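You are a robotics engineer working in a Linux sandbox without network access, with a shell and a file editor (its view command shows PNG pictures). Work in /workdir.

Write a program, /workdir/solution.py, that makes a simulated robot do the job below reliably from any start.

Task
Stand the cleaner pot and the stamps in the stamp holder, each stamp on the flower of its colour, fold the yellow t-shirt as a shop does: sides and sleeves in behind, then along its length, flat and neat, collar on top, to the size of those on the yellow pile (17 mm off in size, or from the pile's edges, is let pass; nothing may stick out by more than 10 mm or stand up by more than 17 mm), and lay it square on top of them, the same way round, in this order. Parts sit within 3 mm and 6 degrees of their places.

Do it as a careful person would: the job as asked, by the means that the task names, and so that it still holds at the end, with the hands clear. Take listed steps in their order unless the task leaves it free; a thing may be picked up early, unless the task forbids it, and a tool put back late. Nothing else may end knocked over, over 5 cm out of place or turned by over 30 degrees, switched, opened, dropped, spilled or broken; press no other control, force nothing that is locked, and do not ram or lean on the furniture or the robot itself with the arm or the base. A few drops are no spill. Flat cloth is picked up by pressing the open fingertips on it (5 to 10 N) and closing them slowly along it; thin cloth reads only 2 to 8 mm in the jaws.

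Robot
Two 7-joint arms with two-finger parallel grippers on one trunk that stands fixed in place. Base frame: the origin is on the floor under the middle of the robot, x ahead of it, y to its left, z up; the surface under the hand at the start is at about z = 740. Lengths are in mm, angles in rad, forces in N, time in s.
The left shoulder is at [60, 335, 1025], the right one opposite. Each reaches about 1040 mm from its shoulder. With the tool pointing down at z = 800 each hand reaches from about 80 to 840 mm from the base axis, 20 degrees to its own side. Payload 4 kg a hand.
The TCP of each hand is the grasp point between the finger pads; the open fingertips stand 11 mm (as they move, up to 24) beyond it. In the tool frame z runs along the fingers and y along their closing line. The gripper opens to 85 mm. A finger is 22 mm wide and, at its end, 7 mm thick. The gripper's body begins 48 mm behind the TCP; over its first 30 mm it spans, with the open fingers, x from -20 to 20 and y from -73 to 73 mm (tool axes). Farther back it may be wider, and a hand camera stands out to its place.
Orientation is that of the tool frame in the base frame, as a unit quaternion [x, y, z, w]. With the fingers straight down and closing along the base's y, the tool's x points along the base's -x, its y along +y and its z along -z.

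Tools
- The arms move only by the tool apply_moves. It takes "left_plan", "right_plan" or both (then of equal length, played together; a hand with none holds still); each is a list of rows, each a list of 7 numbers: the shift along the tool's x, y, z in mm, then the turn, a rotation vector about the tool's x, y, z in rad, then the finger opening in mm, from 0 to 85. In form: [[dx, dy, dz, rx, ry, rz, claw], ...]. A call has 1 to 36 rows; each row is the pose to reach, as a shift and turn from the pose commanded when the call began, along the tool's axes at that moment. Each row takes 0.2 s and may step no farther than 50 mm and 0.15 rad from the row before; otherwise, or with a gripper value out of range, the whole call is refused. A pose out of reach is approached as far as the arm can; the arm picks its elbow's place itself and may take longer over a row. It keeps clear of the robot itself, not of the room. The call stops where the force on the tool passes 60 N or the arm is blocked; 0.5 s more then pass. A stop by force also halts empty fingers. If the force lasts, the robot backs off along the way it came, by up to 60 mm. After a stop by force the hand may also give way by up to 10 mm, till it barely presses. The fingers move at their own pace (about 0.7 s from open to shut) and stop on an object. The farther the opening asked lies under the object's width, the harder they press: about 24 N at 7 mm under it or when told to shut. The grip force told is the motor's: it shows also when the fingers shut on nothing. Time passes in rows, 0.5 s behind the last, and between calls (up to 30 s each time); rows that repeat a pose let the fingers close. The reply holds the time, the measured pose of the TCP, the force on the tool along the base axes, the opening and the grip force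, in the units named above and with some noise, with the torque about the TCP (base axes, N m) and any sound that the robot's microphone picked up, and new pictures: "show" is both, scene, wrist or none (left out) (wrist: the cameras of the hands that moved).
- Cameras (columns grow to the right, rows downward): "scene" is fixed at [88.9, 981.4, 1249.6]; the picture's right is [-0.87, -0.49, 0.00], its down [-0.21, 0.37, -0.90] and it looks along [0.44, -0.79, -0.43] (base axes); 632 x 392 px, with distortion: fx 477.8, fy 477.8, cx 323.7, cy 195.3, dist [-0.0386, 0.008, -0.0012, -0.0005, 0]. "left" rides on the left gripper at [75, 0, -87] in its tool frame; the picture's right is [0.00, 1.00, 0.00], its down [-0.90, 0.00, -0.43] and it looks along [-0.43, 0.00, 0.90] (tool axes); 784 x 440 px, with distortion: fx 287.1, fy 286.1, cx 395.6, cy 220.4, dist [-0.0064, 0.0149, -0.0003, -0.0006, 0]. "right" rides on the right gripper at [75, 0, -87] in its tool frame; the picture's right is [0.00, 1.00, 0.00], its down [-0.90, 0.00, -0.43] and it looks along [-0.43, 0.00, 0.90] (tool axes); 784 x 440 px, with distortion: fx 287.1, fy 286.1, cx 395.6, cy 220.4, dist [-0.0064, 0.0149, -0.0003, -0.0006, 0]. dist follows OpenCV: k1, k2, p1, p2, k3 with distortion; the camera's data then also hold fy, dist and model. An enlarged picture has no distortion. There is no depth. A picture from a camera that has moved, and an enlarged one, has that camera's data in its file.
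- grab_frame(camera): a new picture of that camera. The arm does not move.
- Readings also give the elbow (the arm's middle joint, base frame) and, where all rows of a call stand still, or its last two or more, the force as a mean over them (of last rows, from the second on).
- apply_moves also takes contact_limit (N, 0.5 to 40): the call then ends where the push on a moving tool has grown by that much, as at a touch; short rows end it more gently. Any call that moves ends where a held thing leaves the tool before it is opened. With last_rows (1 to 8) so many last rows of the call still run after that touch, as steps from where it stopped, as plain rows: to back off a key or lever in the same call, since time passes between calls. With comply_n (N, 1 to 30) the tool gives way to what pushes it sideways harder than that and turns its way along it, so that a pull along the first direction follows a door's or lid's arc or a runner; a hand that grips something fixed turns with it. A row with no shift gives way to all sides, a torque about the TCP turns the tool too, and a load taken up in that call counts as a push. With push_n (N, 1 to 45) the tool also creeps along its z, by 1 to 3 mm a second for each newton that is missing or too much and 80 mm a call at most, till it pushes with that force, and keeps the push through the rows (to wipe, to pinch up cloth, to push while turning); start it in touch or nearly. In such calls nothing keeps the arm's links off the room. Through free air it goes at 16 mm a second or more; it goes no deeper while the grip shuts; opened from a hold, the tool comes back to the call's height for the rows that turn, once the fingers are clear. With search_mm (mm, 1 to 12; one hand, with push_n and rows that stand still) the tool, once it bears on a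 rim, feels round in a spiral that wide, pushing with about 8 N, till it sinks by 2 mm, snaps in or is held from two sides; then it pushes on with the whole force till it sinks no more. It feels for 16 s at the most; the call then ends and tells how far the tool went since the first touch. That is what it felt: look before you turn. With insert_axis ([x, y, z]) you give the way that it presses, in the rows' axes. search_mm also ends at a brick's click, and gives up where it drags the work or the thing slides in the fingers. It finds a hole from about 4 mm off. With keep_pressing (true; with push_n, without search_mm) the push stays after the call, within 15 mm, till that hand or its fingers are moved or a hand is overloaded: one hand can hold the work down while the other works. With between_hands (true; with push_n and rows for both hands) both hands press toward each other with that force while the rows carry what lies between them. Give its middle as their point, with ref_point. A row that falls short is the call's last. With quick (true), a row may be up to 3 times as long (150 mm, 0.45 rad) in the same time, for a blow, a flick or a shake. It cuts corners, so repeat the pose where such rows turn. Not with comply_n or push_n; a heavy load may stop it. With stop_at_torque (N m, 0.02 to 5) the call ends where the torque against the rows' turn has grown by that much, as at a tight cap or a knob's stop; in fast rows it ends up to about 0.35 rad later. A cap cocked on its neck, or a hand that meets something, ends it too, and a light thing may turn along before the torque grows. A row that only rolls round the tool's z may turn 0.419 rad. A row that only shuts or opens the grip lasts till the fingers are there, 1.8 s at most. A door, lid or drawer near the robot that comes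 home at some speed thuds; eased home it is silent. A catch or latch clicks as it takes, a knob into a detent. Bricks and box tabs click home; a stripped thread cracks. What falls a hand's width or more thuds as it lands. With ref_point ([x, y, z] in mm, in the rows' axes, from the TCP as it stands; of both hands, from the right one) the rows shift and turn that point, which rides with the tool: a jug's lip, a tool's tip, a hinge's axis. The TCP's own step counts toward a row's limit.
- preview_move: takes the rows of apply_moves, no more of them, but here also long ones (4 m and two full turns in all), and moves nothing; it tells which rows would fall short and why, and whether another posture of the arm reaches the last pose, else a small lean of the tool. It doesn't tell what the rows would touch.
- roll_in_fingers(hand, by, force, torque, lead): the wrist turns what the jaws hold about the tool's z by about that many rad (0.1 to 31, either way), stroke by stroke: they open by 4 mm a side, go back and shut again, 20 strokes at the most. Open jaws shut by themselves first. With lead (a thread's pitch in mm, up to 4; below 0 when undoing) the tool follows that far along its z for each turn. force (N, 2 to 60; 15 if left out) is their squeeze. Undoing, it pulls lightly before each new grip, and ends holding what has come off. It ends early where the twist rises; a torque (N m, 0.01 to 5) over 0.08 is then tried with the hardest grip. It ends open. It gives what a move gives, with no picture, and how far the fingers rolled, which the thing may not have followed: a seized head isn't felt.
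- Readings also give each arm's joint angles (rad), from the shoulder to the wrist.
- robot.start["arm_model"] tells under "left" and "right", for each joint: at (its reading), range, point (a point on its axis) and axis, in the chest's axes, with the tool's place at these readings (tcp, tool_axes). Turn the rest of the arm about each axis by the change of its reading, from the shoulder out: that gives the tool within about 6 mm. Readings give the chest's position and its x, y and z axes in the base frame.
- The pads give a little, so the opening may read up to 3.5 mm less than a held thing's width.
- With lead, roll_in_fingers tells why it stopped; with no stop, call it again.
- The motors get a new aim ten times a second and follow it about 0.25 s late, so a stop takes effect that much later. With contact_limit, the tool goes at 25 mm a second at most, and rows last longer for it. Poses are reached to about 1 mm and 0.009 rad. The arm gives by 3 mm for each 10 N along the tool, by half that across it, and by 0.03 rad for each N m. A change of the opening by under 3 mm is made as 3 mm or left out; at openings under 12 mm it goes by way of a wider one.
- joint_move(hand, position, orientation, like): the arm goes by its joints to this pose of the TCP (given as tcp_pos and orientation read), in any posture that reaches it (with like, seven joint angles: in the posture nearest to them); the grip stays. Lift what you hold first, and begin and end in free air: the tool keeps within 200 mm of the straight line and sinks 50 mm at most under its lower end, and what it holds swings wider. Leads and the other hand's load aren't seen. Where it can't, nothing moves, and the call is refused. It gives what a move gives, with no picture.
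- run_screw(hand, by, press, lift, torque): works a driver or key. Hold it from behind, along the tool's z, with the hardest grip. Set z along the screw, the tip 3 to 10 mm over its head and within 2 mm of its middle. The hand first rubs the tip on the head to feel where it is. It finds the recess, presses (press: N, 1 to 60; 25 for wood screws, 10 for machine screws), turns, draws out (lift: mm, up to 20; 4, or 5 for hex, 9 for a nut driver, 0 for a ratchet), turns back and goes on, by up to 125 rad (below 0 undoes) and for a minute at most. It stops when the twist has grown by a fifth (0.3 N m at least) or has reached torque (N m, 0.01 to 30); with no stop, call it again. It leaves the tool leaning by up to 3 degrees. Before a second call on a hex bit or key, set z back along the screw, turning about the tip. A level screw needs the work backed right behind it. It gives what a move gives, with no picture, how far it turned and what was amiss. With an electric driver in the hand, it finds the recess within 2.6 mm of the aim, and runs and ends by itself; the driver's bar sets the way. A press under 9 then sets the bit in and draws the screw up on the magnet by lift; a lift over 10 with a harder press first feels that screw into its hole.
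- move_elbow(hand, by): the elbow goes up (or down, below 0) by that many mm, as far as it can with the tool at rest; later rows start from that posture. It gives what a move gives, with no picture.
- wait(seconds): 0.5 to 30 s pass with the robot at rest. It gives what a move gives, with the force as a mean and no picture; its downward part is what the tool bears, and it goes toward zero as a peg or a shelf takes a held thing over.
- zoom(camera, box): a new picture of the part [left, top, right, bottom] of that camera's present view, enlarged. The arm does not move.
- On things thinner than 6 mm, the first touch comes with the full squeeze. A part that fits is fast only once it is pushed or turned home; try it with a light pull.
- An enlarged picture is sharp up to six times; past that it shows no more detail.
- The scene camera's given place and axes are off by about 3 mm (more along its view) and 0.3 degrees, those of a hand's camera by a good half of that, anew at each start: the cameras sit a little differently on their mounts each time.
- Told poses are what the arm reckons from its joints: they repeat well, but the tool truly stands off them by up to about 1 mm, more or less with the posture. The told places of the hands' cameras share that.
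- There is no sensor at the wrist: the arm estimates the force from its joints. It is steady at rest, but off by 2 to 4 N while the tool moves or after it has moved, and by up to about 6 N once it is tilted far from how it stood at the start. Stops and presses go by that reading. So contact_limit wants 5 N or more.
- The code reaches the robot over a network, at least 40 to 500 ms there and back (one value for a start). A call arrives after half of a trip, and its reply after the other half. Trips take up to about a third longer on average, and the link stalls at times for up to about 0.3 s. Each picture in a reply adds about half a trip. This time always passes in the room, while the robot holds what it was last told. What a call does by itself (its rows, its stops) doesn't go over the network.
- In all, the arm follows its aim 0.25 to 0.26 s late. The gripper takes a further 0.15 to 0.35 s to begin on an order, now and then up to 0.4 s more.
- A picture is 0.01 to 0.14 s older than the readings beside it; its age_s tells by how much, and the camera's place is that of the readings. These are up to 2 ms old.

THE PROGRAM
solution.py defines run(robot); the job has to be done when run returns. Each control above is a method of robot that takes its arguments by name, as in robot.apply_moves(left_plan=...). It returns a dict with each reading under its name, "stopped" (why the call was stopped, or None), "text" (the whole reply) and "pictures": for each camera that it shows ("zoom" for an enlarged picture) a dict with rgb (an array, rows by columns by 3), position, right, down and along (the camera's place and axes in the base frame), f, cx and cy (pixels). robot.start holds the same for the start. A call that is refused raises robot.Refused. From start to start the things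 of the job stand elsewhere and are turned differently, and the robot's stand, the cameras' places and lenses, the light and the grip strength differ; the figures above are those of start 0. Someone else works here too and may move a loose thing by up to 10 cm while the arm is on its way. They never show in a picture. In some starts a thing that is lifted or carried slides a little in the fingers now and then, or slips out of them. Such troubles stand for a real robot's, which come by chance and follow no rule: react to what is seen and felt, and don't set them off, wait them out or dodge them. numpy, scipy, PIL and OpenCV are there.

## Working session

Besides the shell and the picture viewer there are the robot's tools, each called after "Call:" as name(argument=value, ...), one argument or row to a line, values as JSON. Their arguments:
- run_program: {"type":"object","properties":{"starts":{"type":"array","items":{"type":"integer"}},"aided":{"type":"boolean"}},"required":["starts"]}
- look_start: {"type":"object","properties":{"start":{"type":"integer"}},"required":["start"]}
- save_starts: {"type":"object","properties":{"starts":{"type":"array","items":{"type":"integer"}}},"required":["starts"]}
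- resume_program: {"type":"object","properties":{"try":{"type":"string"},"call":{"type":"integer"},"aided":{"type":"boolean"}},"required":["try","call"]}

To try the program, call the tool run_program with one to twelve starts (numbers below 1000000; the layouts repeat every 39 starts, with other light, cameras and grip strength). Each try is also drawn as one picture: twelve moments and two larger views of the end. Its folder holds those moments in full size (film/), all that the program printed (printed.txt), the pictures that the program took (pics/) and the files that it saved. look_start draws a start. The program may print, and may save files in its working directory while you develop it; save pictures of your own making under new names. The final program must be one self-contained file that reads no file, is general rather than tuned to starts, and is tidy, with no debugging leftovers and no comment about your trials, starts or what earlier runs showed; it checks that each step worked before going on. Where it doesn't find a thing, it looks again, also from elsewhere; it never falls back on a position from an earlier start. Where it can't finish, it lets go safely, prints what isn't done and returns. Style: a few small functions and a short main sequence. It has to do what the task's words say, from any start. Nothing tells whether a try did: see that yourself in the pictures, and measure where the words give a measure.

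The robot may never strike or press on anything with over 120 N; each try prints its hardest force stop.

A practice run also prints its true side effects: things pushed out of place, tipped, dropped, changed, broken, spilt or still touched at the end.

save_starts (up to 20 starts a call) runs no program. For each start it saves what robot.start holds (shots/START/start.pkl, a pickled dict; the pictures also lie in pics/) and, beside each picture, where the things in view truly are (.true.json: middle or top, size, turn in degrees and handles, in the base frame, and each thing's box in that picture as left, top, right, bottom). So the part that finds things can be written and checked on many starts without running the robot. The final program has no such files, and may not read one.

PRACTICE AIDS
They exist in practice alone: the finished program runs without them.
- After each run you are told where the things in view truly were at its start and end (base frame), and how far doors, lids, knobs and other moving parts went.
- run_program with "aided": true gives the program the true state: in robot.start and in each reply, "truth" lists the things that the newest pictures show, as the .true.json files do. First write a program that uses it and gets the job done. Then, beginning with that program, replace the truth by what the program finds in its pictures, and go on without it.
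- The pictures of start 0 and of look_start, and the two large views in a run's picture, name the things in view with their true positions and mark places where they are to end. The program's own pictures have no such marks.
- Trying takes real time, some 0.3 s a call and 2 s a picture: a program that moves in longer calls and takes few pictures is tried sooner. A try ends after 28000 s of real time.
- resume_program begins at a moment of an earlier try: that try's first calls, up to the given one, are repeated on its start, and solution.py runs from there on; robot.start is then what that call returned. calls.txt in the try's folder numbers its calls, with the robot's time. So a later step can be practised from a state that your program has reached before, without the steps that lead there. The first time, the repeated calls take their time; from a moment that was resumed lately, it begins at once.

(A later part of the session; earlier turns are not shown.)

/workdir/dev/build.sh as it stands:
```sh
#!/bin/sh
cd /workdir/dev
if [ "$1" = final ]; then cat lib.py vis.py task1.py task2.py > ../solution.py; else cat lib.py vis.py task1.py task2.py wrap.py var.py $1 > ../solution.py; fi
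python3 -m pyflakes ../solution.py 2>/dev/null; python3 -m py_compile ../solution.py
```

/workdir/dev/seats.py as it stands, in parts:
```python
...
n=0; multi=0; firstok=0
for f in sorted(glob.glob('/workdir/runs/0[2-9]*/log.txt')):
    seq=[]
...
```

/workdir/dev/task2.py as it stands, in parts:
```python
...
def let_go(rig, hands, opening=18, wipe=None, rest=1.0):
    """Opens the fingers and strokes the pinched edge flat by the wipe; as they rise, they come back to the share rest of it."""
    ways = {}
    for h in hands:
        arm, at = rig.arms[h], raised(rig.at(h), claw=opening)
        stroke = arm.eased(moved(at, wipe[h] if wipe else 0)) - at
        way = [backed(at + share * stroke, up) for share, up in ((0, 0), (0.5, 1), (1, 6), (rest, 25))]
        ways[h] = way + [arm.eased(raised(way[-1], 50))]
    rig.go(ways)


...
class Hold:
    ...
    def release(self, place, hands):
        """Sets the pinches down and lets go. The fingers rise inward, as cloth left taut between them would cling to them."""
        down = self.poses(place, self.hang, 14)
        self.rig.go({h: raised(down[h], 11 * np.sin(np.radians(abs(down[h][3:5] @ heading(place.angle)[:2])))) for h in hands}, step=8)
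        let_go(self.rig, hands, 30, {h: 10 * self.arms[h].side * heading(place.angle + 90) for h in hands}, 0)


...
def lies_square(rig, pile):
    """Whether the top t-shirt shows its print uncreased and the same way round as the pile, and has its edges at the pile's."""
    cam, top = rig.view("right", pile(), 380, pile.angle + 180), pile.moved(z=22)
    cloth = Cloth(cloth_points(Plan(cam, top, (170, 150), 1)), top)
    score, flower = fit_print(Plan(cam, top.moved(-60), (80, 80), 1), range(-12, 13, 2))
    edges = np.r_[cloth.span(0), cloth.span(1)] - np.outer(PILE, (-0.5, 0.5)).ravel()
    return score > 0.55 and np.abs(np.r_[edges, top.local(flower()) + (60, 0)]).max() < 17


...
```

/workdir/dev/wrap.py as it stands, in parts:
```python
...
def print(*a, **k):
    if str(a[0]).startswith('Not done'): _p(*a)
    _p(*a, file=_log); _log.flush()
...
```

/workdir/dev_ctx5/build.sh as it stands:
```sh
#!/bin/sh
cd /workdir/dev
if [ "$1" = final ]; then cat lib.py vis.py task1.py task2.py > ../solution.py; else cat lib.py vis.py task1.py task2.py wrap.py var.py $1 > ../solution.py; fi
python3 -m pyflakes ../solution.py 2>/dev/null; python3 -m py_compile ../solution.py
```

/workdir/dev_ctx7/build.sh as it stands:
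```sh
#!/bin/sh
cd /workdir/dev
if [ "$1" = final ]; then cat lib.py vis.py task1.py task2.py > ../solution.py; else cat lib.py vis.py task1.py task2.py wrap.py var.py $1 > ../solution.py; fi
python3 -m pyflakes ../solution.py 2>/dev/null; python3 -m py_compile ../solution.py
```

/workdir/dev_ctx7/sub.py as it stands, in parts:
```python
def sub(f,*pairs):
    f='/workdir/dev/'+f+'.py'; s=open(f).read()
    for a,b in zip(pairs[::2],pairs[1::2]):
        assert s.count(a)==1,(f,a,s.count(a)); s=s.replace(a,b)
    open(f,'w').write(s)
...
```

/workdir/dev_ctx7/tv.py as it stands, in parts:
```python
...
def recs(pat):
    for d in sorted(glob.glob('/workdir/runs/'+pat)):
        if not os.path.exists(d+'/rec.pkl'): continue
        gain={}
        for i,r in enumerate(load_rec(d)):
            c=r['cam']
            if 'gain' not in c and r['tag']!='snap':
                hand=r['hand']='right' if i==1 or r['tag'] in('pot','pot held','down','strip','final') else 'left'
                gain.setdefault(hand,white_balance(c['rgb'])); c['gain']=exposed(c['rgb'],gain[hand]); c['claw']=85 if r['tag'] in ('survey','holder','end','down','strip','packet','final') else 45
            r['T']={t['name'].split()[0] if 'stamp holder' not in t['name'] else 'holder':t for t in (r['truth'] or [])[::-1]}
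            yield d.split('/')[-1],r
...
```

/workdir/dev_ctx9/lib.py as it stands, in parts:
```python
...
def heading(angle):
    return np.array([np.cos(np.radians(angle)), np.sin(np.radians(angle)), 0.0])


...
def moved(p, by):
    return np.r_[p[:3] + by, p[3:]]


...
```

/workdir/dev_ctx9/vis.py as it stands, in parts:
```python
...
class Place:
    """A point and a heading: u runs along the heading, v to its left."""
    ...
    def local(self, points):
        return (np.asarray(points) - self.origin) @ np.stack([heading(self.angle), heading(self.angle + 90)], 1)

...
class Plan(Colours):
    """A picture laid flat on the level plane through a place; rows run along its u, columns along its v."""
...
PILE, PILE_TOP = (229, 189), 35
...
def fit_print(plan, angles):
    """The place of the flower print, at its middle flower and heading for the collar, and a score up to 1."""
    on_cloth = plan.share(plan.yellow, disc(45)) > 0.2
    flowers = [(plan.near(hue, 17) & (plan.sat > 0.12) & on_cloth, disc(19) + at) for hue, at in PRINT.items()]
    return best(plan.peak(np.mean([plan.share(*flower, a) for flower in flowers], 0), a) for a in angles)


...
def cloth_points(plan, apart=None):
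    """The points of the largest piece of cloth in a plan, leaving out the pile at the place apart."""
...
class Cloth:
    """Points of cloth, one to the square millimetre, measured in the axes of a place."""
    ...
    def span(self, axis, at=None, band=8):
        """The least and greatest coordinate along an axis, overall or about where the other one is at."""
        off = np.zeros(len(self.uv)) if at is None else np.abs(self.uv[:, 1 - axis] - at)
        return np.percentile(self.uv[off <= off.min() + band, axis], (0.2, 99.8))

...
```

View /workdir/viz/s.png

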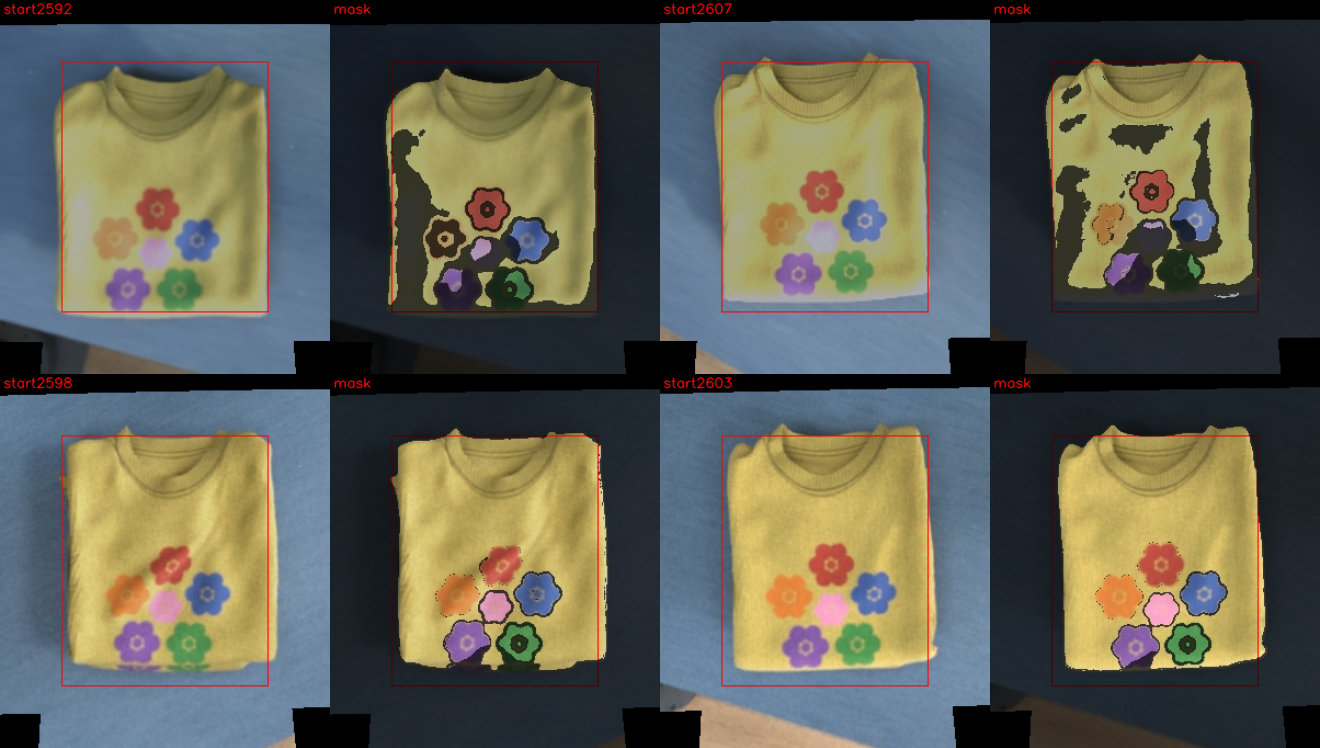

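```bash
cd /workdir && cat > dev/ends.py <<'EOF'
import sys
exec(open('/workdir/dev/tv.py').read())
first=True
for run in sys.argv[1:]:
  for d,r in recs(run+'_*'):
    if r['tag'].endswith('lies_square') and 'dist' in r['cam']:
        F=[t for t in r['truth'] or [] if t['name'].startswith('folded')]
        y=r['T'].get('yellow')
        if not F or not y: continue
        t=max(F,key=lambda t:t['centre'][2]); top=Place((*t['centre'][:2],804),t['yaw']+90)
        if first: print(y); print(t); first=False
        out=[]
        for k,v in y.items():
            if isinstance(v,list) and len(v) and isinstance(v[0],list) and len(v[0])==3: out.append((k,top.local(np.array(v)).round(0).tolist()))
            elif isinstance(v,list) and len(v)==3 and k!='size': out.append((k,top.local(np.array(v)).round(0).tolist()))
        print(d[-4:],out)
EOF
python3 dev/ends.py 050 | cut -c1-900
```

```text
{'name': 'yellow t-shirt', 'centre': [607.0, -567.0, 792.0], 'corners': [[740.0, -599.0, 794.0], [675.0, -442.0, 791.0], [482.0, -515.0, 788.0], [545.0, -691.0, 790.0]], 'top_z': 810.0, 'own_corners': [[674.0, -498.0, 789.0], [683.0, -569.0, 790.0], [615.0, -529.0, 793.0], [663.0, -585.0, 796.0]], 'lies_open': 0.29, 'neck': [719.0, -527.0, 783.0]}
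{'name': 'folded yellow t-shirt', 'centre': [612.0, -565.0, 771.0], 'size': [189.0, 229.0, 21.0], 'yaw': -68.0, 'tilt': 0, 'foot_top_z': [761.0, 782.0]}
2586 [('centre', [-5.0, 0.0]), ('corners', [[106.0, -79.0], [104.0, 90.0], [-102.0, 95.0], [-109.0, -92.0]]), ('own_corners', [[83.0, 39.0], [64.0, -30.0], [16.0, 32.0], [40.0, -38.0]]), ('neck', [113.0, -5.0])]
2592 [('centre', [-15.0, 5.0]), ('corners', [[96.0, -89.0], [93.0, 99.0], [-114.0, 105.0], [-119.0, -92.0]]), ('own_corners', [[64.0, 44.0], [63.0, -49.0], [10.0, 31.0], [34.0, -38.0]]), ('neck', [101.0, 1.0])]
2597 [('centre', [-1.0, -2.0]), ('corners', [[126.0, -76.0], [89.0, 103.0], [-110.0, 81.0], [-95.0, -105.0]]), ('own_corners', [[70.0, 58.0], [69.0, -29.0], [29.0, 38.0], [47.0, -33.0]]), ('neck', [114.0, 3.0])]
2598 [('centre', [4.0, -5.0]), ('corners', [[107.0, 92.0], [-92.0, 87.0], [-94.0, -100.0], [112.0, -91.0]]), ('own_corners', [[89.0, 30.0], [86.0, -40.0], [30.0, 21.0], [56.0, -39.0]]), ('neck', [116.0, -11.0])]
2601 [('centre', [-3.0, -2.0]), ('corners', [[97.0, 95.0], [-111.0, 86.0], [-94.0, -97.0], [118.0, -70.0]]), ('own_corners', [[79.0, 49.0], [78.0, -23.0], [10.0, 30.0], [46.0, -40.0]]), ('neck', [114.0, 1.0])]
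2602 [('centre', [-1.0, 5.0]), ('corners', [[113.0, -85.0], [102.0, 101.0], [-104.0, 89.0], [-99.0, -97.0]]), ('own_corners', [[74.0, 43.0], [78.0, -31.0], [38.0, 47.0], [52.0, -35.0]]), ('neck', [114.0, 9.0])]
2603 [('centre', [0.0, -6.0]), ('corners', [[120.0, -84.0], [106.0, 81.0], [-101.0, 85.0], [-93.0, -98.0]]), ('own_corners', [[80.0, 27.0], [80.0, -39.0], [20.0, 35.0], [46.0, -55.0]]), ('neck', [116.0, -6.0])]
2605 [('centre', [-3.0, 1.0]), ('corners', [[115.0, -73.0], [97.0, 96.0], [-105.0, 86.0], [-89.0, -96.0]]), ('own_corners', [[79.0, 37.0], [80.0, -26.0], [13.0, 30.0], [50.0, -37.0]]), ('neck', [115.0, 2.0])]
2607 [('centre', [-1.0, 0.0]), ('corners', [[116.0, -88.0], [106.0, 91.0], [-101.0, 91.0], [-97.0, -99.0]]), ('own_corners', [[79.0, 48.0], [71.0, -25.0], [36.0, 40.0], [47.0, -36.0]]), ('neck', [118.0, 5.0])]
2609 [('centre', [-4.0, -5.0]), ('corners', [[107.0, -99.0], [102.0, 92.0], [-112.0, 83.0], [-104.0, -95.0]]), ('own_corners', [[79.0, 30.0], [73.0, -32.0], [36.0, 30.0], [48.0, -54.0]]), ('neck', [111.0, -4.0])]
2611 [('centre', [-4.0, 5.0]), ('corners', [[94.0, 106.0], [-107.0, 95.0], [-95.0, -91.0], [112.0, -64.0]]), ('own_corners', [[83.0, 53.0], [78.0, -18.0], [-15.0, 34.0], [41.0, -33.0]]), ('neck', [113.0, 4.0])]
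2612 [('centre', [-1.0, -5.0]), ('corners', [[113.0, -89.0], [111.0, 80.0], [-106.0, 87.0], [-100.0, -102.0]]), ('own_corners', [[81.0, 23.0], [80.0, -44.0], [21.0, 23.0], [45.0, -51.0]]), ('neck', [116.0, -3.0])]
```

```bash
cd /workdir && cat dev/lib.py | sed -n 1,280p
```

```text
"""Stands the cleaner pot and the stamps in their holder, folds the yellow t-shirt and lays it on the yellow pile.

Everything is found with the hand cameras, and each step is checked by sight or touch before the next one.
Lengths are in mm and angles in degrees, in the base frame.
"""
from collections import Counter
from contextlib import suppress
from itertools import count

import cv2
import numpy as np
from scipy.optimize import least_squares, linear_sum_assignment
from scipy.spatial.transform import Rotation

HANDS = ("left", "right")
Z = np.array([0.0, 0.0, 1.0])
DOWN = Rotation.from_quat([0, 1, 0, 0])
FINGER, WRIST = 24.0, 309.0  # from the TCP to the shut fingertips and to the wrist joint
UPPER_ARM, FOREARM = 420.8, 314.3
EASY_REACH, FULL_REACH = 715, 728  # from the shoulder to the wrist
EYE, SIGHT = np.array([75.0, 0.0, -111.0]), np.array([-0.2, 0.0, 0.98])  # from the fingertips, in tool axes
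TILTS = sorted(np.arange(-60, 66, 1.0), key=lambda t: abs(t - 0.1))
TABLE, CLEAR = 740.0, 850.0  # heights of the table and of free air above what stands on it


class Undone(Exception):
    """A step cannot be finished."""


# ---------------------------------------------------------------- poses and arms

def heading(angle):
    return np.array([np.cos(np.radians(angle)), np.sin(np.radians(angle)), 0.0])


def bearing(v):
    return np.degrees(np.arctan2(v[1], v[0]))


def wrap(angle, period=360):
    return (angle + period / 2) % period - period / 2


def ease(t):
    t = np.clip(t, 0, 1)
    return t * t * (3 - 2 * t)


def steps(n):
    return np.arange(1, n + 1) / n


def pose(tip, yaw, claw, tilt=(0, 0)):
    """Fingertip place, tilt (the way the fingers point off the vertical, degrees), yaw (0: camera at -x) and opening."""
    return np.r_[tip, tilt[0], tilt[1], yaw, claw].astype(float)


def raised(p, by=0.0, claw=None):
    return np.r_[p[:3] + by * Z, p[3:6], p[6] if claw is None else claw]


def moved(p, by):
    return np.r_[p[:3] + by, p[3:]]


def backed(p, by, claw=None):
    return np.r_[p[:3] - by * axis_of(p), p[3:6], p[6] if claw is None else claw]


def turn_of(p):
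    return Rotation.from_rotvec(np.radians([p[4], -p[3], 0])) * Rotation.from_euler("z", p[5], degrees=True) * DOWN


def axis_of(p):
    angle = np.radians(np.hypot(p[3], p[4]))
    return np.r_[np.radians(p[3:5]) * np.sinc(angle / np.pi), -np.cos(angle)]


def tcp_of(p):
    return p[:3] - FINGER * axis_of(p)


class Arm:
    """What an arm can reach, and how."""

    def __init__(self, start, hand):
        m = start["arm_model"][hand]
        self.side = 1 if hand == "left" else -1
        self.at, self.limit = np.array(m["at"]), np.array(m["range"])
        self.point, self.axis = np.array(m["point"]) + start["chest position"], np.array(m["axis"])
        self.tcp, self.axes = np.array(m["tcp"]) + start["chest position"], np.array(m["tool_axes"]).T
        self.shoulder = self.point[1]
        self.parked = pose((420, 560 * self.side, 1000), 180, 85)

    def forward(self, q):
        turns = Rotation.from_rotvec(self.axis * (q - self.at)[:, None]).as_matrix()
        r, t, joints = np.eye(3), np.zeros(3), []
        for turn, p in zip(turns, self.point):
            joints.append(r @ p + t)
            t = t + r @ (p - turn @ p)
            r = r @ turn
        return r @ self.tcp + t, r @ self.axes, np.array(joints)

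    def wrist(self, p):
        return p[:3] - (WRIST + FINGER) * axis_of(p)

    def middle_yaw(self, p):
        return bearing(self.wrist(p) - self.shoulder) + 180

    def posture(self, p, swivel=15.0):
        """Joint angles for a pose, with the elbow up and a little outward."""
        want = turn_of(p).as_matrix()
        along = self.wrist(p) - self.shoulder
        out = heading(bearing(along) + 90 * self.side)
        up = np.cross(along / np.linalg.norm(along), out) * self.side
        normal = out * np.cos(np.radians(swivel)) - up * np.sin(np.radians(swivel))

        def miss(q):
            tcp, axes, joints = self.forward(q)
            return np.r_[tcp - tcp_of(p), 200 * (axes - want).ravel(), 0.03 * (joints[3] - joints[1]) @ normal]
        low, high = self.limit[:, 0] + 0.06, self.limit[:, 1] - 0.06
        low[3] = 0.25
        roll = -self.side * np.radians(wrap(p[5] - self.middle_yaw(p)))
        seed = np.clip([-np.radians(bearing(along)) * self.side, 0.7, 0, 1.2, 0, 1.2, roll], low + 0.01, high - 0.01)
        return least_squares(miss, seed, bounds=(low, high), max_nfev=40).x

    def strain(self, p, reach=EASY_REACH):
        """How far a pose lies outside the arm's comfortable range; not above 0 within it."""
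        along, axis = self.wrist(p) - self.shoulder, axis_of(p)
        d, out = np.linalg.norm(along), heading(bearing(along))
        slope = np.arccos(np.clip((d * d + FOREARM ** 2 - UPPER_ARM ** 2) / (2 * d * FOREARM), -1, 1)) - np.arcsin(along[2] / d)
        bend = np.arccos(np.clip((out * np.cos(slope) - Z * np.sin(slope)) @ axis, -1, 1))
        pitch = np.arctan2(-axis[2], axis @ out) - slope
        return max(d - reach, 275 - d, 300 * (bend - 1.9), 300 * (0.2 - pitch), 2 * (abs(p[5] - self.middle_yaw(p)) - 160))

    def easiest(self, poses, reach=EASY_REACH):
        """The first pose that the arm reaches well, else the one that strains it least."""
        tried = []
        for p in poses:
            tried.append((self.strain(p, reach), p))
            if tried[-1][0] <= 0:
                break
        return min(tried, key=lambda t: t[0])[1]

    def eased(self, p, way=None, reach=EASY_REACH):
        """The pose with the least extra tilt (along way, else along the arm) that the arm reaches well."""
        way = heading(bearing(p[:3] - self.shoulder)) if way is None else way
        return self.easiest((p + np.r_[0, 0, 0, tilt * way[:2], 0, 0] for tilt in TILTS), reach)

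    def viewpoint(self, centre, distance, yaw=180):
        """A pose that has a point in the upper half of the picture, clear of the fingers, seen as steeply as the arm allows."""
        way = heading(bearing(centre - self.shoulder))
        turns = (pose((0, 0, 0), yaw, 85, tilt * way - 11 * heading(yaw)) for tilt in TILTS)
        return self.easiest(np.r_[centre - turn_of(p).apply(EYE + distance * SIGHT), p[3:]] for p in turns)


class Rig:
    """The robot with its latest readings, moved by poses."""

    def __init__(self, robot):
        self.robot, self.read = robot, dict(robot.start)
        self.arms = {h: Arm(robot.start, h) for h in HANDS}
        self.mounts = {h: self.mount(h, robot.start["pictures"][h]) for h in HANDS}
        self.gains, self.nearer = {}, dict.fromkeys(HANDS, 0.0)
        self.claw = {h: float(np.clip(self.read[h + "_width"], 0, 85)) for h in HANDS}

    def take(self, reply):
        self.read.update(reply)
        return reply

    def width(self, hand):
        return self.read[hand + "_width"]

    def in_tool(self, hand, way):
        return Rotation.from_quat(self.read[hand + "_orientation"]).inv().apply(way)

    def mount(self, hand, cam):
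        axes = {k: self.in_tool(hand, cam[k]) for k in ("right", "down", "along")}
        return dict(cam, position=self.in_tool(hand, np.subtract(cam["position"], self.read[hand + "_tcp_pos"])), **axes)

    def at(self, hand):
        turn = Rotation.from_quat(self.read[hand + "_orientation"])
        z, arm = turn.apply(Z), self.arms[hand]
        tilt = heading(bearing(z)) * np.degrees(np.arccos(np.clip(-z[2], -1, 1)))
        x = (Rotation.from_rotvec(np.radians([-tilt[1], tilt[0], 0])) * turn).apply([-1, 0, 0])
        p = pose(self.read[hand + "_tcp_pos"] + FINGER * z, bearing(x), self.claw[hand], tilt)
        near = arm.middle_yaw(p) - arm.side * np.degrees(self.read[hand + "_joint angles"][6])
        p[5] = near + wrap(p[5] - near)
        return p

    def rows(self, hand, poses):
        back = Rotation.from_quat(self.read[hand + "_orientation"]).inv()
        start = self.read[hand + "_tcp_pos"]
        return [np.r_[back.apply(tcp_of(p) - start), (back * turn_of(p)).as_rotvec(), p[6]].tolist() for p in poses]

    def play(self, **call):
        try:
            reply = self.take(self.robot.apply_moves(**call))
        except self.robot.Refused:
            self.take(self.robot.wait(seconds=0.5))
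            return False
        return not reply["stopped"] and "out of reach" not in reply["text"]

    def go(self, ways, step=46.0, **options):
        """Takes the hands through their lists of poses, together. False if they were stopped or fell short."""
        ways = {h: np.atleast_2d(w) for h, w in ways.items()}
        tracks = {h: [self.at(h)] for h in ways}
        for i in range(max(map(len, ways.values()))):
            legs = {h: (tracks[h][-1], w[min(i, len(w) - 1)]) for h, w in ways.items()}
            n = max(max(np.linalg.norm(tcp_of(b) - tcp_of(a)) / step, np.linalg.norm((b - a)[3:6]) / 7.5) for a, b in legs.values())
            for h, (a, b) in legs.items():
                tracks[h] += [np.r_[(a + (b - a) * t)[:6], b[6]] for t in steps(max(1, int(np.ceil(n))))]
        for i in range(1, len(next(iter(tracks.values()))), 36):
            self.claw.update({h: t[i:i + 36][-1][6] for h, t in tracks.items()})
            if not self.play(**{h + "_plan": self.rows(h, t[i:i + 36]) for h, t in tracks.items()}, **options):
                return False
        return True

    def jump(self, hand, p):
        try:
            self.take(self.robot.joint_move(hand=hand, position=tcp_of(p).tolist(), orientation=turn_of(p).as_quat().tolist(),
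                                            like=self.arms[hand].posture(p).tolist()))
        except self.robot.Refused:
            pass
        return self.go({hand: p})

    def over(self, hand, p):
        return self.arms[hand].eased(raised(p, max(CLEAR - p[2], 0)))

    def travel(self, **goals):
        """Takes hands to their poses above the things on the table; a hand without a goal gets out of the way first."""
        in_way = any(h not in goals and np.abs(self.at(h) - a.parked)[:6].max() > 20 for h, a in self.arms.items())
        for group in ({h: raised(a.parked, claw=self.claw[h]) for h, a in self.arms.items() if in_way}, goals):
            ways = {h: [raised(self.over(h, self.at(h)), claw=p[6]), self.over(h, p), p] for h, p in group.items()}
            if ways and not self.go(ways):
                self.go({h: self.arms[h].eased(raised(self.at(h), 50)) for h in group})
                if not all(self.jump(h, self.over(h, p)) and self.go({h: p}) for h, p in group.items()):
                    raise Undone("an arm cannot get to its place")

    def look(self, hand, centre=None, radius=None):
        """A picture from a hand's camera; with a centre and a radius, of that part alone."""
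        if centre is None:
            cam = self.robot.grab_frame(camera=hand)["pictures"][hand]
            self.gains.setdefault(hand, white_balance(cam["rgb"]))
        else:
            mount, point = self.mounts[hand], self.in_tool(hand, centre - self.read[hand + "_tcp_pos"])
            size = np.array(mount["rgb"].shape[1::-1])
            middle = np.clip(project(mount, point), 20, size - 20)
            half = radius * mount["f"] / np.linalg.norm(point - mount["position"])
            corners = np.clip([middle - half, middle + half], 0, size)
            cam = self.robot.zoom(camera=hand, box=corners.astype(int).ravel().tolist())["pictures"]["zoom"]
        position = cam["position"] + self.nearer[hand] * np.array(cam["along"])
        return dict(cam, position=position, gain=exposed(cam["rgb"], self.gains[hand]), claw=self.claw[hand])

    def view(self, hand, centre, distance, yaw=180):
        self.travel(**{hand: self.arms[hand].viewpoint(np.asarray(centre, float), distance, yaw)})
        return self.look(hand)

    def search(self, hands, spot, what, first=(630, 335, 580), skip=0):
        """Looks over the table from one place after another until spot finds something in a picture."""
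        places = first, (760, 335, 540), (440, 335, 520), (600, 40, 600), (440, 40, 520), (460, 560, 420), (620, 260, 400)
        for x, y, distance in np.roll(places, -skip, 0):
            for hand in hands:
                found = spot(self.view(hand, (x, y * self.arms[hand].side, TABLE), distance))
                if found is not None:
                    return found
        raise Undone(f"the {what} is nowhere to be seen")


# ---------------------------------------------------------------- seeing

def project(cam, pts):
    d = np.asarray(pts, float) - cam["position"]
    z = np.maximum(d @ cam["along"], 1e-3)
    x, y = d @ cam["right"] / z, d @ cam["down"] / z
    k1, k2, p1, p2, k3 = cam.get("dist", np.zeros(5))
    r2 = np.minimum(x * x + y * y, 4.0)
    s = 1 + r2 * (k1 + r2 * (k2 + r2 * k3))
    return np.stack([cam["cx"] + cam["f"] * (x * s + 2 * p1 * x * y + p2 * (r2 + 2 * x * x)),
                     cam["cy"] + cam.get("fy", cam["f"]) * (y * s + p1 * (r2 + 2 * y * y) + 2 * p2 * x * y)], -1)
```

```bash
cd /workdir && cat > dev/ends2.py <<'EOF'
import sys
exec(open('/workdir/dev/tv.py').read())
for run in sys.argv[1:]:
  A=[]
  for d,r in recs(run+'_*'):
    if r['tag'].endswith('lies_square') and 'dist' in r['cam']:
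        F=[t for t in r['truth'] or [] if t['name'].startswith('folded')]
        y=r['T'].get('yellow')
        if not F or not y: continue
        t=max(F,key=lambda t:t['centre'][2]); top=Place((*t['centre'][:2],804),t['yaw']+90)
        if abs(top.local(np.array(y['neck']))[0]-112)>30: continue
        c=top.local(np.array(y['corners'])); c=np.array([c[np.argmax(c@w)] for w in ((1,1),(1,-1),(-1,1),(-1,-1))])
        A.append(np.r_[c.ravel(),top.local(np.array(y['centre'])),y['top_z']])
  A=np.array(A); print(run,len(A),'\n mean',A.mean(0).round(0),'\n min ',A.min(0).round(0),'\n max ',A.max(0).round(0))
EOF
python3 dev/ends2.py 038 039 040 050; ls runs | cut -c1-3 | uniq -c | tail -14
```

```text
038 11 
 mean [  99.   88.  103.  -86. -105.   90. -101.  -96.   -7.   -2.  812.] 
 min  [  94.   75.   82. -102. -117.   81. -108. -109.  -15.   -7.  809.] 
 max  [107. 100. 127. -56. -98.  99. -95. -86.  -2.   4. 813.]
039 7 
 mean [  93.   92.  105.  -83. -112.   90. -105.  -96.  -11.   -1.  812.] 
 min  [  84.   80.   96. -100. -116.   79. -115. -113.  -17.  -11.  810.] 
 max  [ 102.   98.  115.  -75. -108.   97.  -93.  -82.   -2.    6.  814.]
040 12 
 mean [ 100.   89.  108.  -88. -103.   93.  -99.  -99.   -4.   -3.  812.] 
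 min  [  83.   58.   99.  -98. -110.   86. -109. -106.  -14.  -14.  810.] 
 max  [114. 101. 116. -75. -93. 107. -93. -88.   1.   3. 814.]
050 12 
 mean [ 101.   94.  113.  -82. -105.   89.  -99.  -97.   -3.   -1.  812.] 
 min  [  89.   80.   96.  -99. -114.   81. -119. -105.  -15.   -6.  810.] 
 max  [111. 106. 126. -64. -92. 105. -89. -91.   4.   5. 814.]
      1 037
     12 038
     12 039
     12 040
     12 041
     12 042
      1 043
      1 044
      1 045
      1 046
      1 047
      1 048
      1 049
     12 050
```

```bash
cd /workdir && cat > dev/ends3.py <<'EOF'
import sys
exec(open('/workdir/dev/tv.py').read())
for run in sys.argv[1:]:
  for d,r in recs(run+'_*'):
    if r['tag'].endswith('lies_square') and 'dist' in r['cam']:
        F=[t for t in r['truth'] or [] if t['name'].startswith('folded')]
        y=r['T'].get('yellow')
        if not F or not y: continue
        t=max(F,key=lambda t:t['centre'][2]); top=Place((*t['centre'][:2],800),t['yaw']+90)
        if abs(top.local(np.array(y['neck']))[0]-112)>30: continue
        c=top.local(np.array(y['corners'])); c=np.array([c[np.argmax(c@w)] for w in ((1,1),(1,-1),(-1,1),(-1,-1))])
        cloth = Cloth(cloth_points(Plan(r['cam'], top, (170, 150), 1)), top)
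        e=np.array([cloth.span(1,u,4) for u in (75,40,0,-40,-75)])
        s,fl=fit_print(Plan(r['cam'], top.moved(-60), (80, 80), 1), range(-12, 13, 1))
        log=open('/workdir/runs/'+d+'/log.txt').read()
        solo=log.count("let_go(['left']")+log.count("let_go ['left']")
        print(d[:3],d[-4:],'pile',np.round(t['centre'][:2]).astype(int),int(t['yaw']+90),'R',e[:,0].round(0),'L',e[:,1].round(0),'turn',round(fl.angle-top.angle),'skew',round((c[0,1]+c[1,1]-c[2,1]-c[3,1])/2))
EOF
python3 dev/ends3.py 040 050; grep -i -n "goal\|solo\|short" runs/050_start2611/log.txt | head -5; tail -30 runs/050_start2611/log.txt | cut -c1-170
```

```text
040 2497 pile [ 558 -306] -18 R [-87. -88. -89. -93. -93.] L [95. 97. 95. 92. 93.] turn 0 skew 4
040 2501 pile [ 414 -280] 5 R [-79. -83. -88. -90. -85.] L [102. 100.  98.  96.  97.] turn 0 skew 8
040 2503 pile [ 490 -391] 19 R [-92. -93. -96. -98. -99.] L [96. 99. 95. 92. 92.] turn 0 skew 0
040 2507 pile [ 499 -545] -22 R [ -91.  -98. -101.  -98.  -93.] L [ 96.  96.  96.  98. 102.] turn 0 skew -5
040 2508 pile [ 612 -564] 22 R [-104. -105. -107. -104. -104.] L [83. 84. 82. 83. 82.] turn -8 skew -11
040 2510 pile [ 534 -474] 7 R [-86. -86. -87. -87. -85.] L [99. 98. 98. 97. 98.] turn 0 skew 4
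040 2519 pile [ 656 -569] 15 R [ -91.  -90.  -98. -100. -100.] L [100. 101. 101.  98.  95.] turn 0 skew 7
040 2522 pile [ 427 -479] -9 R [-93. -95. -97. -95. -94.] L [99. 98. 97. 95. 95.] turn 0 skew 9
040 2523 pile [ 571 -553] -18 R [-94. -94. -99. -98. -97.] L [97. 90. 90. 91. 89.] turn 0 skew 5
040 2540 pile [ 414 -280] 5 R [ -97.  -98. -100. -100.  -99.] L [94. 91. 90. 89. 90.] turn 0 skew 2
040 2542 pile [ 490 -391] 19 R [ -94.  -91.  -96.  -98. -100.] L [98. 95. 94. 91. 89.] turn 0 skew 7
040 2558 pile [ 656 -569] 15 R [ -94.  -99. -106. -109. -108.] L [89. 93. 88. 86. 85.] turn 0 skew 9
050 2586 pile [ 612 -565] 22 R [-89. -92. -93. -90. -88.] L [96. 95. 93. 94. 95.] turn 0 skew 4
050 2592 pile [ 591 -323] 15 R [-90. -91. -91. -91. -89.] L [ 97. 100.  97.  95.  62.] turn 0 skew -1
050 2597 pile [ 656 -569] 15 R [-84. -86. -91. -96. -98.] L [102.  98.  99.  92.  89.] turn 4 skew 25
050 2598 pile [ 636 -485] -25 R [ -96. -101. -103. -102. -102.] L [95. 87. 88. 89. 87.] turn 0 skew 7
050 2601 pile [ 572 -552] -18 R [ -88.  -94. -101. -102. -100.] L [98. 94. 94. 90. 88.] turn 0 skew 18
050 2602 pile [ 579 -487] -1 R [-85. -85. -87. -88. -90.] L [104. 103.  97.  93.  93.] turn 0 skew 12
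050 2603 pile [ 438 -466] 17 R [ -93.  -95.  -99. -101.  -99.] L [89. 87. 84. 84. 83.] turn 0 skew 5
050 2605 pile [ 502 -329] 15 R [-86. -89. -94. -96. -92.] L [101. 101.  99.  95.  95.] turn 0 skew 16
050 2607 pile [ 574 -480] 30 R [-89. -87. -87. -86. -90.] L [100.  98.  95.  92.  78.] turn 0 skew 6
050 2609 pile [ 560 -592] 26 R [-98. -97. -98. -97. -97.] L [90. 89. 84. 81. 80.] turn 0 skew 2
050 2611 pile [ 566 -303] -5 R [-84. -86. -90. -91. -87.] L [108. 103. 100.  96.  95.] turn 0 skew 18
050 2612 pile [ 479 -368] -2 R [ -97.  -99. -103. -103. -103.] L [89. 90. 89. 87. 85.] turn 0 skew 3
[342s 672r #210] holds  -> True l aim[ 0.  0. 90. 36.] got[-14.8  -0.7   2.5] w2.7 elb[ 424  376 1229] r aim[  3.7   5.9 254.   36. ] got[-14.3   4.9   2.6] w3.2 elb[ 465
[345s 691r #211] follow  -> True l[619.1 262.  798.1  23.3   0.4  90.3] w2.7 r[630.6 -47.5 858.6  29.3   2.1 254.1] w3.2
[345s 691r #211] holds  -> True l aim[ 0.  0. 90. 36.] got[-73.1   0.3  58.1] w2.7 elb[ 316  331 1359] r aim[  3.7   5.9 254.   36. ] got[-135.     2.7  118.6] w3.2 elb[ 
[347s 711r #212] follow  -> True l[566.3 262.2 751.9  17.2   3.7  89.8] w2.7 r[516.6 -50.4 757.2  29.1  -7.3 253.8] w3.2
swing fold_shirt/fold_shirt/fold_side True
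[358s 738r #216] measure  -> Cloth P(527.4,279.9,740,-90.1) area 76092 u -0..429 v 15:-90..88 107:-90..90 199:-91..92 292:-89..90 384:-86..84 ends -74:-1..409 0:1..421 74
[358s 738r #216] lies_flat  -> False 
[360s 741r #218] measure  -> Cloth P(526.7,281.9,740,-90.1) area 76721 u -0..431 v 15:-91..88 108:-91..90 200:-91..92 293:-89..91 386:-86..86 ends -74:-1..412 0:2..422 74
[360s 741r #218] is_strip  -> True 
[370s 799r #221] holds  -> True r aim[  0.    4.  179.9  40. ] got[ 2.2 19.  -0.2] w5.1 elb[ 399 -279 1268] l aim[  9.9  -0.2 154.9  40. ] got[ 9.6 14.3  1.7] w4.9 elb[ 3
[372s 811r #222] follow  -> True l[463.4 -65.8 778.9  10.    0.6 160.9] w4.3 r[601.3 -86.8 777.6   1.3   5.3 180.1] w4.9
[372s 811r #222] holds  -> True r aim[  0.    4.  179.9  40. ] got[ 0.2 47.4 34.6] w4.9 elb[ 384 -271 1287] l aim[  9.9  -0.2 154.9  40. ] got[ 8.9 43.1 35.9] w4.3 elb[ 2
[375s 849r #223] follow  -> True l[461.  271.7 762.   12.6   7.4 205.2] w4.3 r[607.4 288.  764.1  11.2  17.7 179.7] w4.9
swing fold_shirt/fold_shirt/fold_length True
[386s 882r #227] measure  -> Cloth P(537.2,103.3,740,91.6) area 36397 u -0..219 v 15:-94..99 55:-95..94 95:-95..93 135:-95..94 174:-91..95 ends -74:1..217 0:64..214 74:-1
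[401s 970r #231] drag  -> None ('right', array([536.1, 143.3, 748. ,   0. ,   0. , 271.6,  85. ]), array([   0. , -188.3,    0. ]))
[408s 981r #234] measure  -> Cloth P(534.2,-85.3,740,90.5) area 36987 u -0..221 v 15:-92..95 55:-93..93 96:-94..92 136:-94..94 176:-91..96 ends -74:2..220 0:34..216 74:-1
[415s 989r #237] find_pile  -> P(566.8,-299.3,775,-4.0) [[566.0, -303.0, 771.0], -95.0, 0]
[433s 1216r #240] holds  -> True l aim[ 12.    0.1 270.5  64. ] got[ 8.9 -1.   1.1] w8.9 elb[ 226   97 1332] r aim[-12.1   5.9 270.5  64. ] got[-4.4  2.5  1.9] w8.4 elb[ 
[436s 1271r #241] follow  -> True l[471.4 -69.8 972.5  18.7  34.8 270.1] w8.4 r[596.1 -69.1 972.1 -14.2  39.7 270.4] w7.3
[436s 1271r #241] holds  -> True l aim[ 12.    0.1 270.5  64. ] got[   6.8 -142.7  228.5] w8.4 elb[ 154  -28 1222] r aim[-12.1   5.9 270.5  64. ] got[  -2.8 -143.2  228.1
[442s 1390r #242] follow  -> True l[ 442.9 -228.5  982.9   38.2  -17.3  175.8] w8.1 r[ 440.6 -350.8  981.2   39.    11.8  176.1] w6.8
hang [ -80.   -71.4  -96.3   74.8 -202.4   87.4 -191.7  -94.3] hem [-94.5  49.8 -90.2 -27. ] neck [-69.   -0.5] 1037.0
[447s 1477r #244] follow  -> True l[ 617.8 -238.9  798.1   11.1  -15.1  176.1] w8.1 r[ 609.8 -364.6  797.7   12.9   13.1  175.9] w7.3
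first [ 111.1  -67.1   96.5   99.3 -102.6   93.4  -95.5  -93.6] hem [ 84.   48.3  78.  -23.3] neck [112.5  -0.8] 817.0
patted [  95.4  100.2 -105.6   93.2  -97.6  -92.7  110.3  -70.2] hem [ 83.   48.2  77.  -23.4] neck [112.6  -1.8] 811.0
[505s 1850r #283] lies_square  -> True 
[512s 1858r #286] refit  -> True ('P(724.3,447.9,740,0.2)', np.float64(-2.0), [[721.0, 450.0, 751.0], -90.0, 0])
[512s 1858r #286] lacks  -> () 
Done.
```

```bash
cd /workdir && cat > dev/scores3.py <<'EOF'
import sys,re
exec(open('/workdir/dev/tv.py').read())
A=[]
for run in sys.argv[1:]:
  for d,r in recs(run+'_*'):
    if r['tag'].endswith('lies_square') and 'dist' in r['cam']:
        log=open('/workdir/runs/'+d+'/log.txt').read()
        m=re.findall(r'find_pile  -> P\(([^)]*)\)',log)
        if not m: continue
        x,y,z,a=map(float,m[-1].split(',')); top=Place((x,y,z+22),a)
        s,fl=fit_print(Plan(r['cam'], top.moved(-60), (80, 80), 1), range(-12, 13, 2)); y=r['T'].get('yellow')
        cloth = Cloth(cloth_points(Plan(r['cam'], top, (170, 150), 1)), top)
        edges = (np.r_[cloth.span(0), cloth.span(1)] - np.outer(PILE, (-0.5, 0.5)).ravel())*(-1,1,-1,1)
        A.append(np.r_[s*100,edges,top.local(fl())+(60,0),y['top_z'] if y else 0,int(d[-4:].lstrip('start'))])
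A=np.array(A); print(len(A)); print(np.percentile(A,(0,5,50,95,100),axis=0).round(0)); print(A[np.argsort(A[:,0])[:7]].round(0))
EOF
python3 dev/scores3.py 038 039 040 050
```

```text
47
[[   3.  -23.  -18.   -6.  -10.  -69.  -34.  809. 2006.]
 [  43.  -14.  -17.   -3.   -6.   -3.   -9.  810. 2030.]
 [  77.   -9.   -0.    5.    0.    6.   -2.  812. 2497.]
 [  83.    2.    5.   13.    6.   21.    9.  826. 2608.]
 [  85.   52.    5.   17.   22.   37.   18.  833. 2612.]]
[[   3.   52.  -18.   13.    0.  -69.  -34.  825. 2072.]
 [  34.   -7.  -17.   13.    3.   37.   -7.  826. 2081.]
 [  43.   -4.  -15.    2.   22.   37.   18.  833. 2118.]
 [  44.   -9.  -17.    5.   -2.    7.   -2.  829. 2079.]
 [  55.   -8.   -8.   -3.    5.    0.    8.  810. 2592.]
 [  58.  -23.    3.   -1.    1.   14.   -2.  810. 2607.]
 [  62.   -7.   -4.    8.    3.   13.    1.  814. 2519.]]
```

```bash
cd /workdir && cat > /tmp/e.py <<'EOF'
exec(open('/workdir/dev/sub.py').read())
sub('task2',
"""((0, 0), (0.5, 1), (1, 6), (rest, 25))]""","""((0, 0), (0.5, 1), (1, 6), (0.3 + 0.7 * rest, 12), (rest, 25))]""",
"""{h: 10 * self.arms[h].side * heading(place.angle + 90) for h in hands}, 0)""","""{h: 14 * self.arms[h].side * heading(place.angle + 90) for h in hands}, 0)""",
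'''    """Whether the top t-shirt shows its print uncreased and the same way round as the pile, and has its edges at the pile's."""''',
'''    """Whether the top t-shirt shows its print uncreased, in its place and the same way round, and nowhere overhangs the pile."""''',
"""    score, flower = fit_print(Plan(cam, top.moved(-60), (80, 80), 1), range(-12, 13, 2))
    edges = np.r_[cloth.span(0), cloth.span(1)] - np.outer(PILE, (-0.5, 0.5)).ravel()
    return score > 0.55 and np.abs(np.r_[edges, top.local(flower()) + (60, 0)]).max() < 17
""","""    middle = top.moved(-54)
    score, flower = fit_print(Plan(cam, middle, (80, 80), 1), range(-12, 13, 2))
    overhang = np.abs([cloth.span(0), cloth.span(1)]).max(1) - np.divide(PILE, 2)
    return score > 0.5 and np.r_[overhang, np.abs(middle.local(flower()))].max() < 17
""")
EOF
python3 /tmp/e.py && grep -n "rest" dev/task2.py | cut -c1-170; git -C /workdir status 2>/dev/null | head -1; diff <(cat dev_ctx9/task2.py) dev/task2.py | cut -c1-200; grep -n "let_go" dev/task1.py | head; ls runs | tail -3; grep -l "wipe\|14" dev/res9.py | head -2; cat dev/res9.py | head -40
```

```text
62:def let_go(rig, hands, opening=18, wipe=None, rest=1.0):
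63:    """Opens the fingers and strokes the pinched edge flat by the wipe; as they rise, they come back to the share rest of it."""
68:        way = [backed(at + share * stroke, up) for share, up in ((0, 0), (0.5, 1), (1, 6), (0.3 + 0.7 * rest, 12), (rest, 25))]
62,67c62,70
< def let_go(rig, hands, opening=18, wipe=None):
<     """Opens the fingers and draws them off the cloth, sideways first by the wipe, which strokes a pinched edge flat."""
<     at = {h: raised(rig.at(h), claw=opening) for h in hands}
<     off = {h: rig.arms[h].eased(moved(p, wipe[h] if wipe else 0)) for h, p in at.items()}
<     rig.go({h: [at[h], backed((at[h] + p) / 2, 1), backed(p, 6), backed(p, 25), rig.arms[h].eased(raised(backed(p, 25), 50))]
<             for h, p in off.items()})
---
> def let_go(rig, hands, opening=18, wipe=None, rest=1.0):
>     """Opens the fingers and strokes the pinched edge flat by the wipe; as they rise, they come back to the share rest of it."""
>     ways = {}
>     for h in hands:
>         arm, at = rig.arms[h], raised(rig.at(h), claw=opening)
>         stroke = arm.eased(moved(at, wipe[h] if wipe else 0)) - at
>         way = [backed(at + share * stroke, up) for share, up in ((0, 0), (0.5, 1), (1, 6), (0.3 + 0.7 * rest, 12), (rest, 25))]
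>         ways[h] = way + [arm.eased(raised(way[-1], 50))]
>     rig.go(ways)
252a256
>         """Sets the pinches down and lets go. The fingers rise inward, as cloth left taut between them would cling to them."""
255c259
<         let_go(self.rig, hands, 30, {h: 14 * self.arms[h].side * heading(place.angle + 90) for h in hands})
---
>         let_go(self.rig, hands, 30, {h: 14 * self.arms[h].side * heading(place.angle + 90) for h in hands}, 0)
269c273
<         let_go(rig, ["left"], 26, dict(left=12 * heading(goal.angle + 90)))
---
>         let_go(rig, ["left"], 26, dict(left=10 * heading(goal.angle + 90)), 0.4)
289c293
<     """Whether the top t-shirt shows its print the same way round as the pile and has its edges at the pile's."""
---
>     """Whether the top t-shirt shows its print uncreased, in its place and the same way round, and nowhere overhangs the pile."""
292,294c296,299
<     score, flower = fit_print(Plan(cam, top.moved(-60), (80, 80), 1), range(-12, 13, 2))
<     edges = np.r_[cloth.span(0), cloth.span(1)] - np.outer(PILE, (-0.5, 0.5)).ravel()
<     return score > 0.38 and np.abs(np.r_[edges, top.local(flower()) + (60, 0)]).max() < 17
---
>     middle = top.moved(-54)
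>     score, flower = fit_print(Plan(cam, middle, (80, 80), 1), range(-12, 13, 2))
>     overhang = np.abs([cloth.span(0), cloth.span(1)]).max(1) - np.divide(PILE, 2)
>     return score > 0.5 and np.r_[overhang, np.abs(middle.local(flower()))].max() < 17
302c307
<     goal = packet.place.moved(-by)
---
>     goal = Place(packet.place() - (0, by, 0), packet.place.angle)
050_start2609
050_start2611
050_start2612
dev/res9.py

def run(robot):
    G['n'] = 0; robot = Spy(robot)
    for h in HANDS + ('scene',): robot.start['pictures'][h] = robot.start['pictures'].get(h) or robot.grab_frame(camera=h)['pictures'][h]
    rig = Rig(robot); rig.gains['right'] = white_balance(robot.start['pictures']['right']['rgb']); rig.gains['left'] = white_balance(robot.start['pictures']['left']['rgb'])
    rig.claw = dict.fromkeys(HANDS, 0); pile = G['pile'] = Place((*PILE_AT[:2], 775), PILE_AT[2]); hands = HANDS
    wipe = {h: rig.arms[h].side * heading(pile.angle + 90) for h in hands}
    at = {h: raised(rig.at(h), claw=30) for h in hands}
    rig.go({h: [rig.arms[h].eased(backed(moved(p, w * wipe[h]), b)) for w, b in WAY] + [rig.arms[h].eased(raised(backed(moved(p, WAY[-1][0] * wipe[h]), 25), 50))] for h, p in at.items()})
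    cloth_at(rig, 'off', pile(60, 0, 30), 150)
    print('watch', G['n'], np.array(rig.read['left_ft_force']), np.array(rig.read['right_ft_force']), hands_of(rig))
    rig.view('right', pile(), 380, pile.angle + 180); pat(rig, pile); lies_square(rig, pile)
```

```bash
cd /workdir && sh dev/build.sh final && timeout 500 python3 dev/mock.py 3 2>&1 | tail -4 | cut -c1-200
```

```text
Done.
3 (576, -99) [ 495. -541.] t 356 {'lay_on_pile/stack/carry/play.left.strain': 1, 'lay_on_pile/stack/carry/play.left.roll': 8, 'lay_on_pile/stack/lay/play.left.strain': 1}
```

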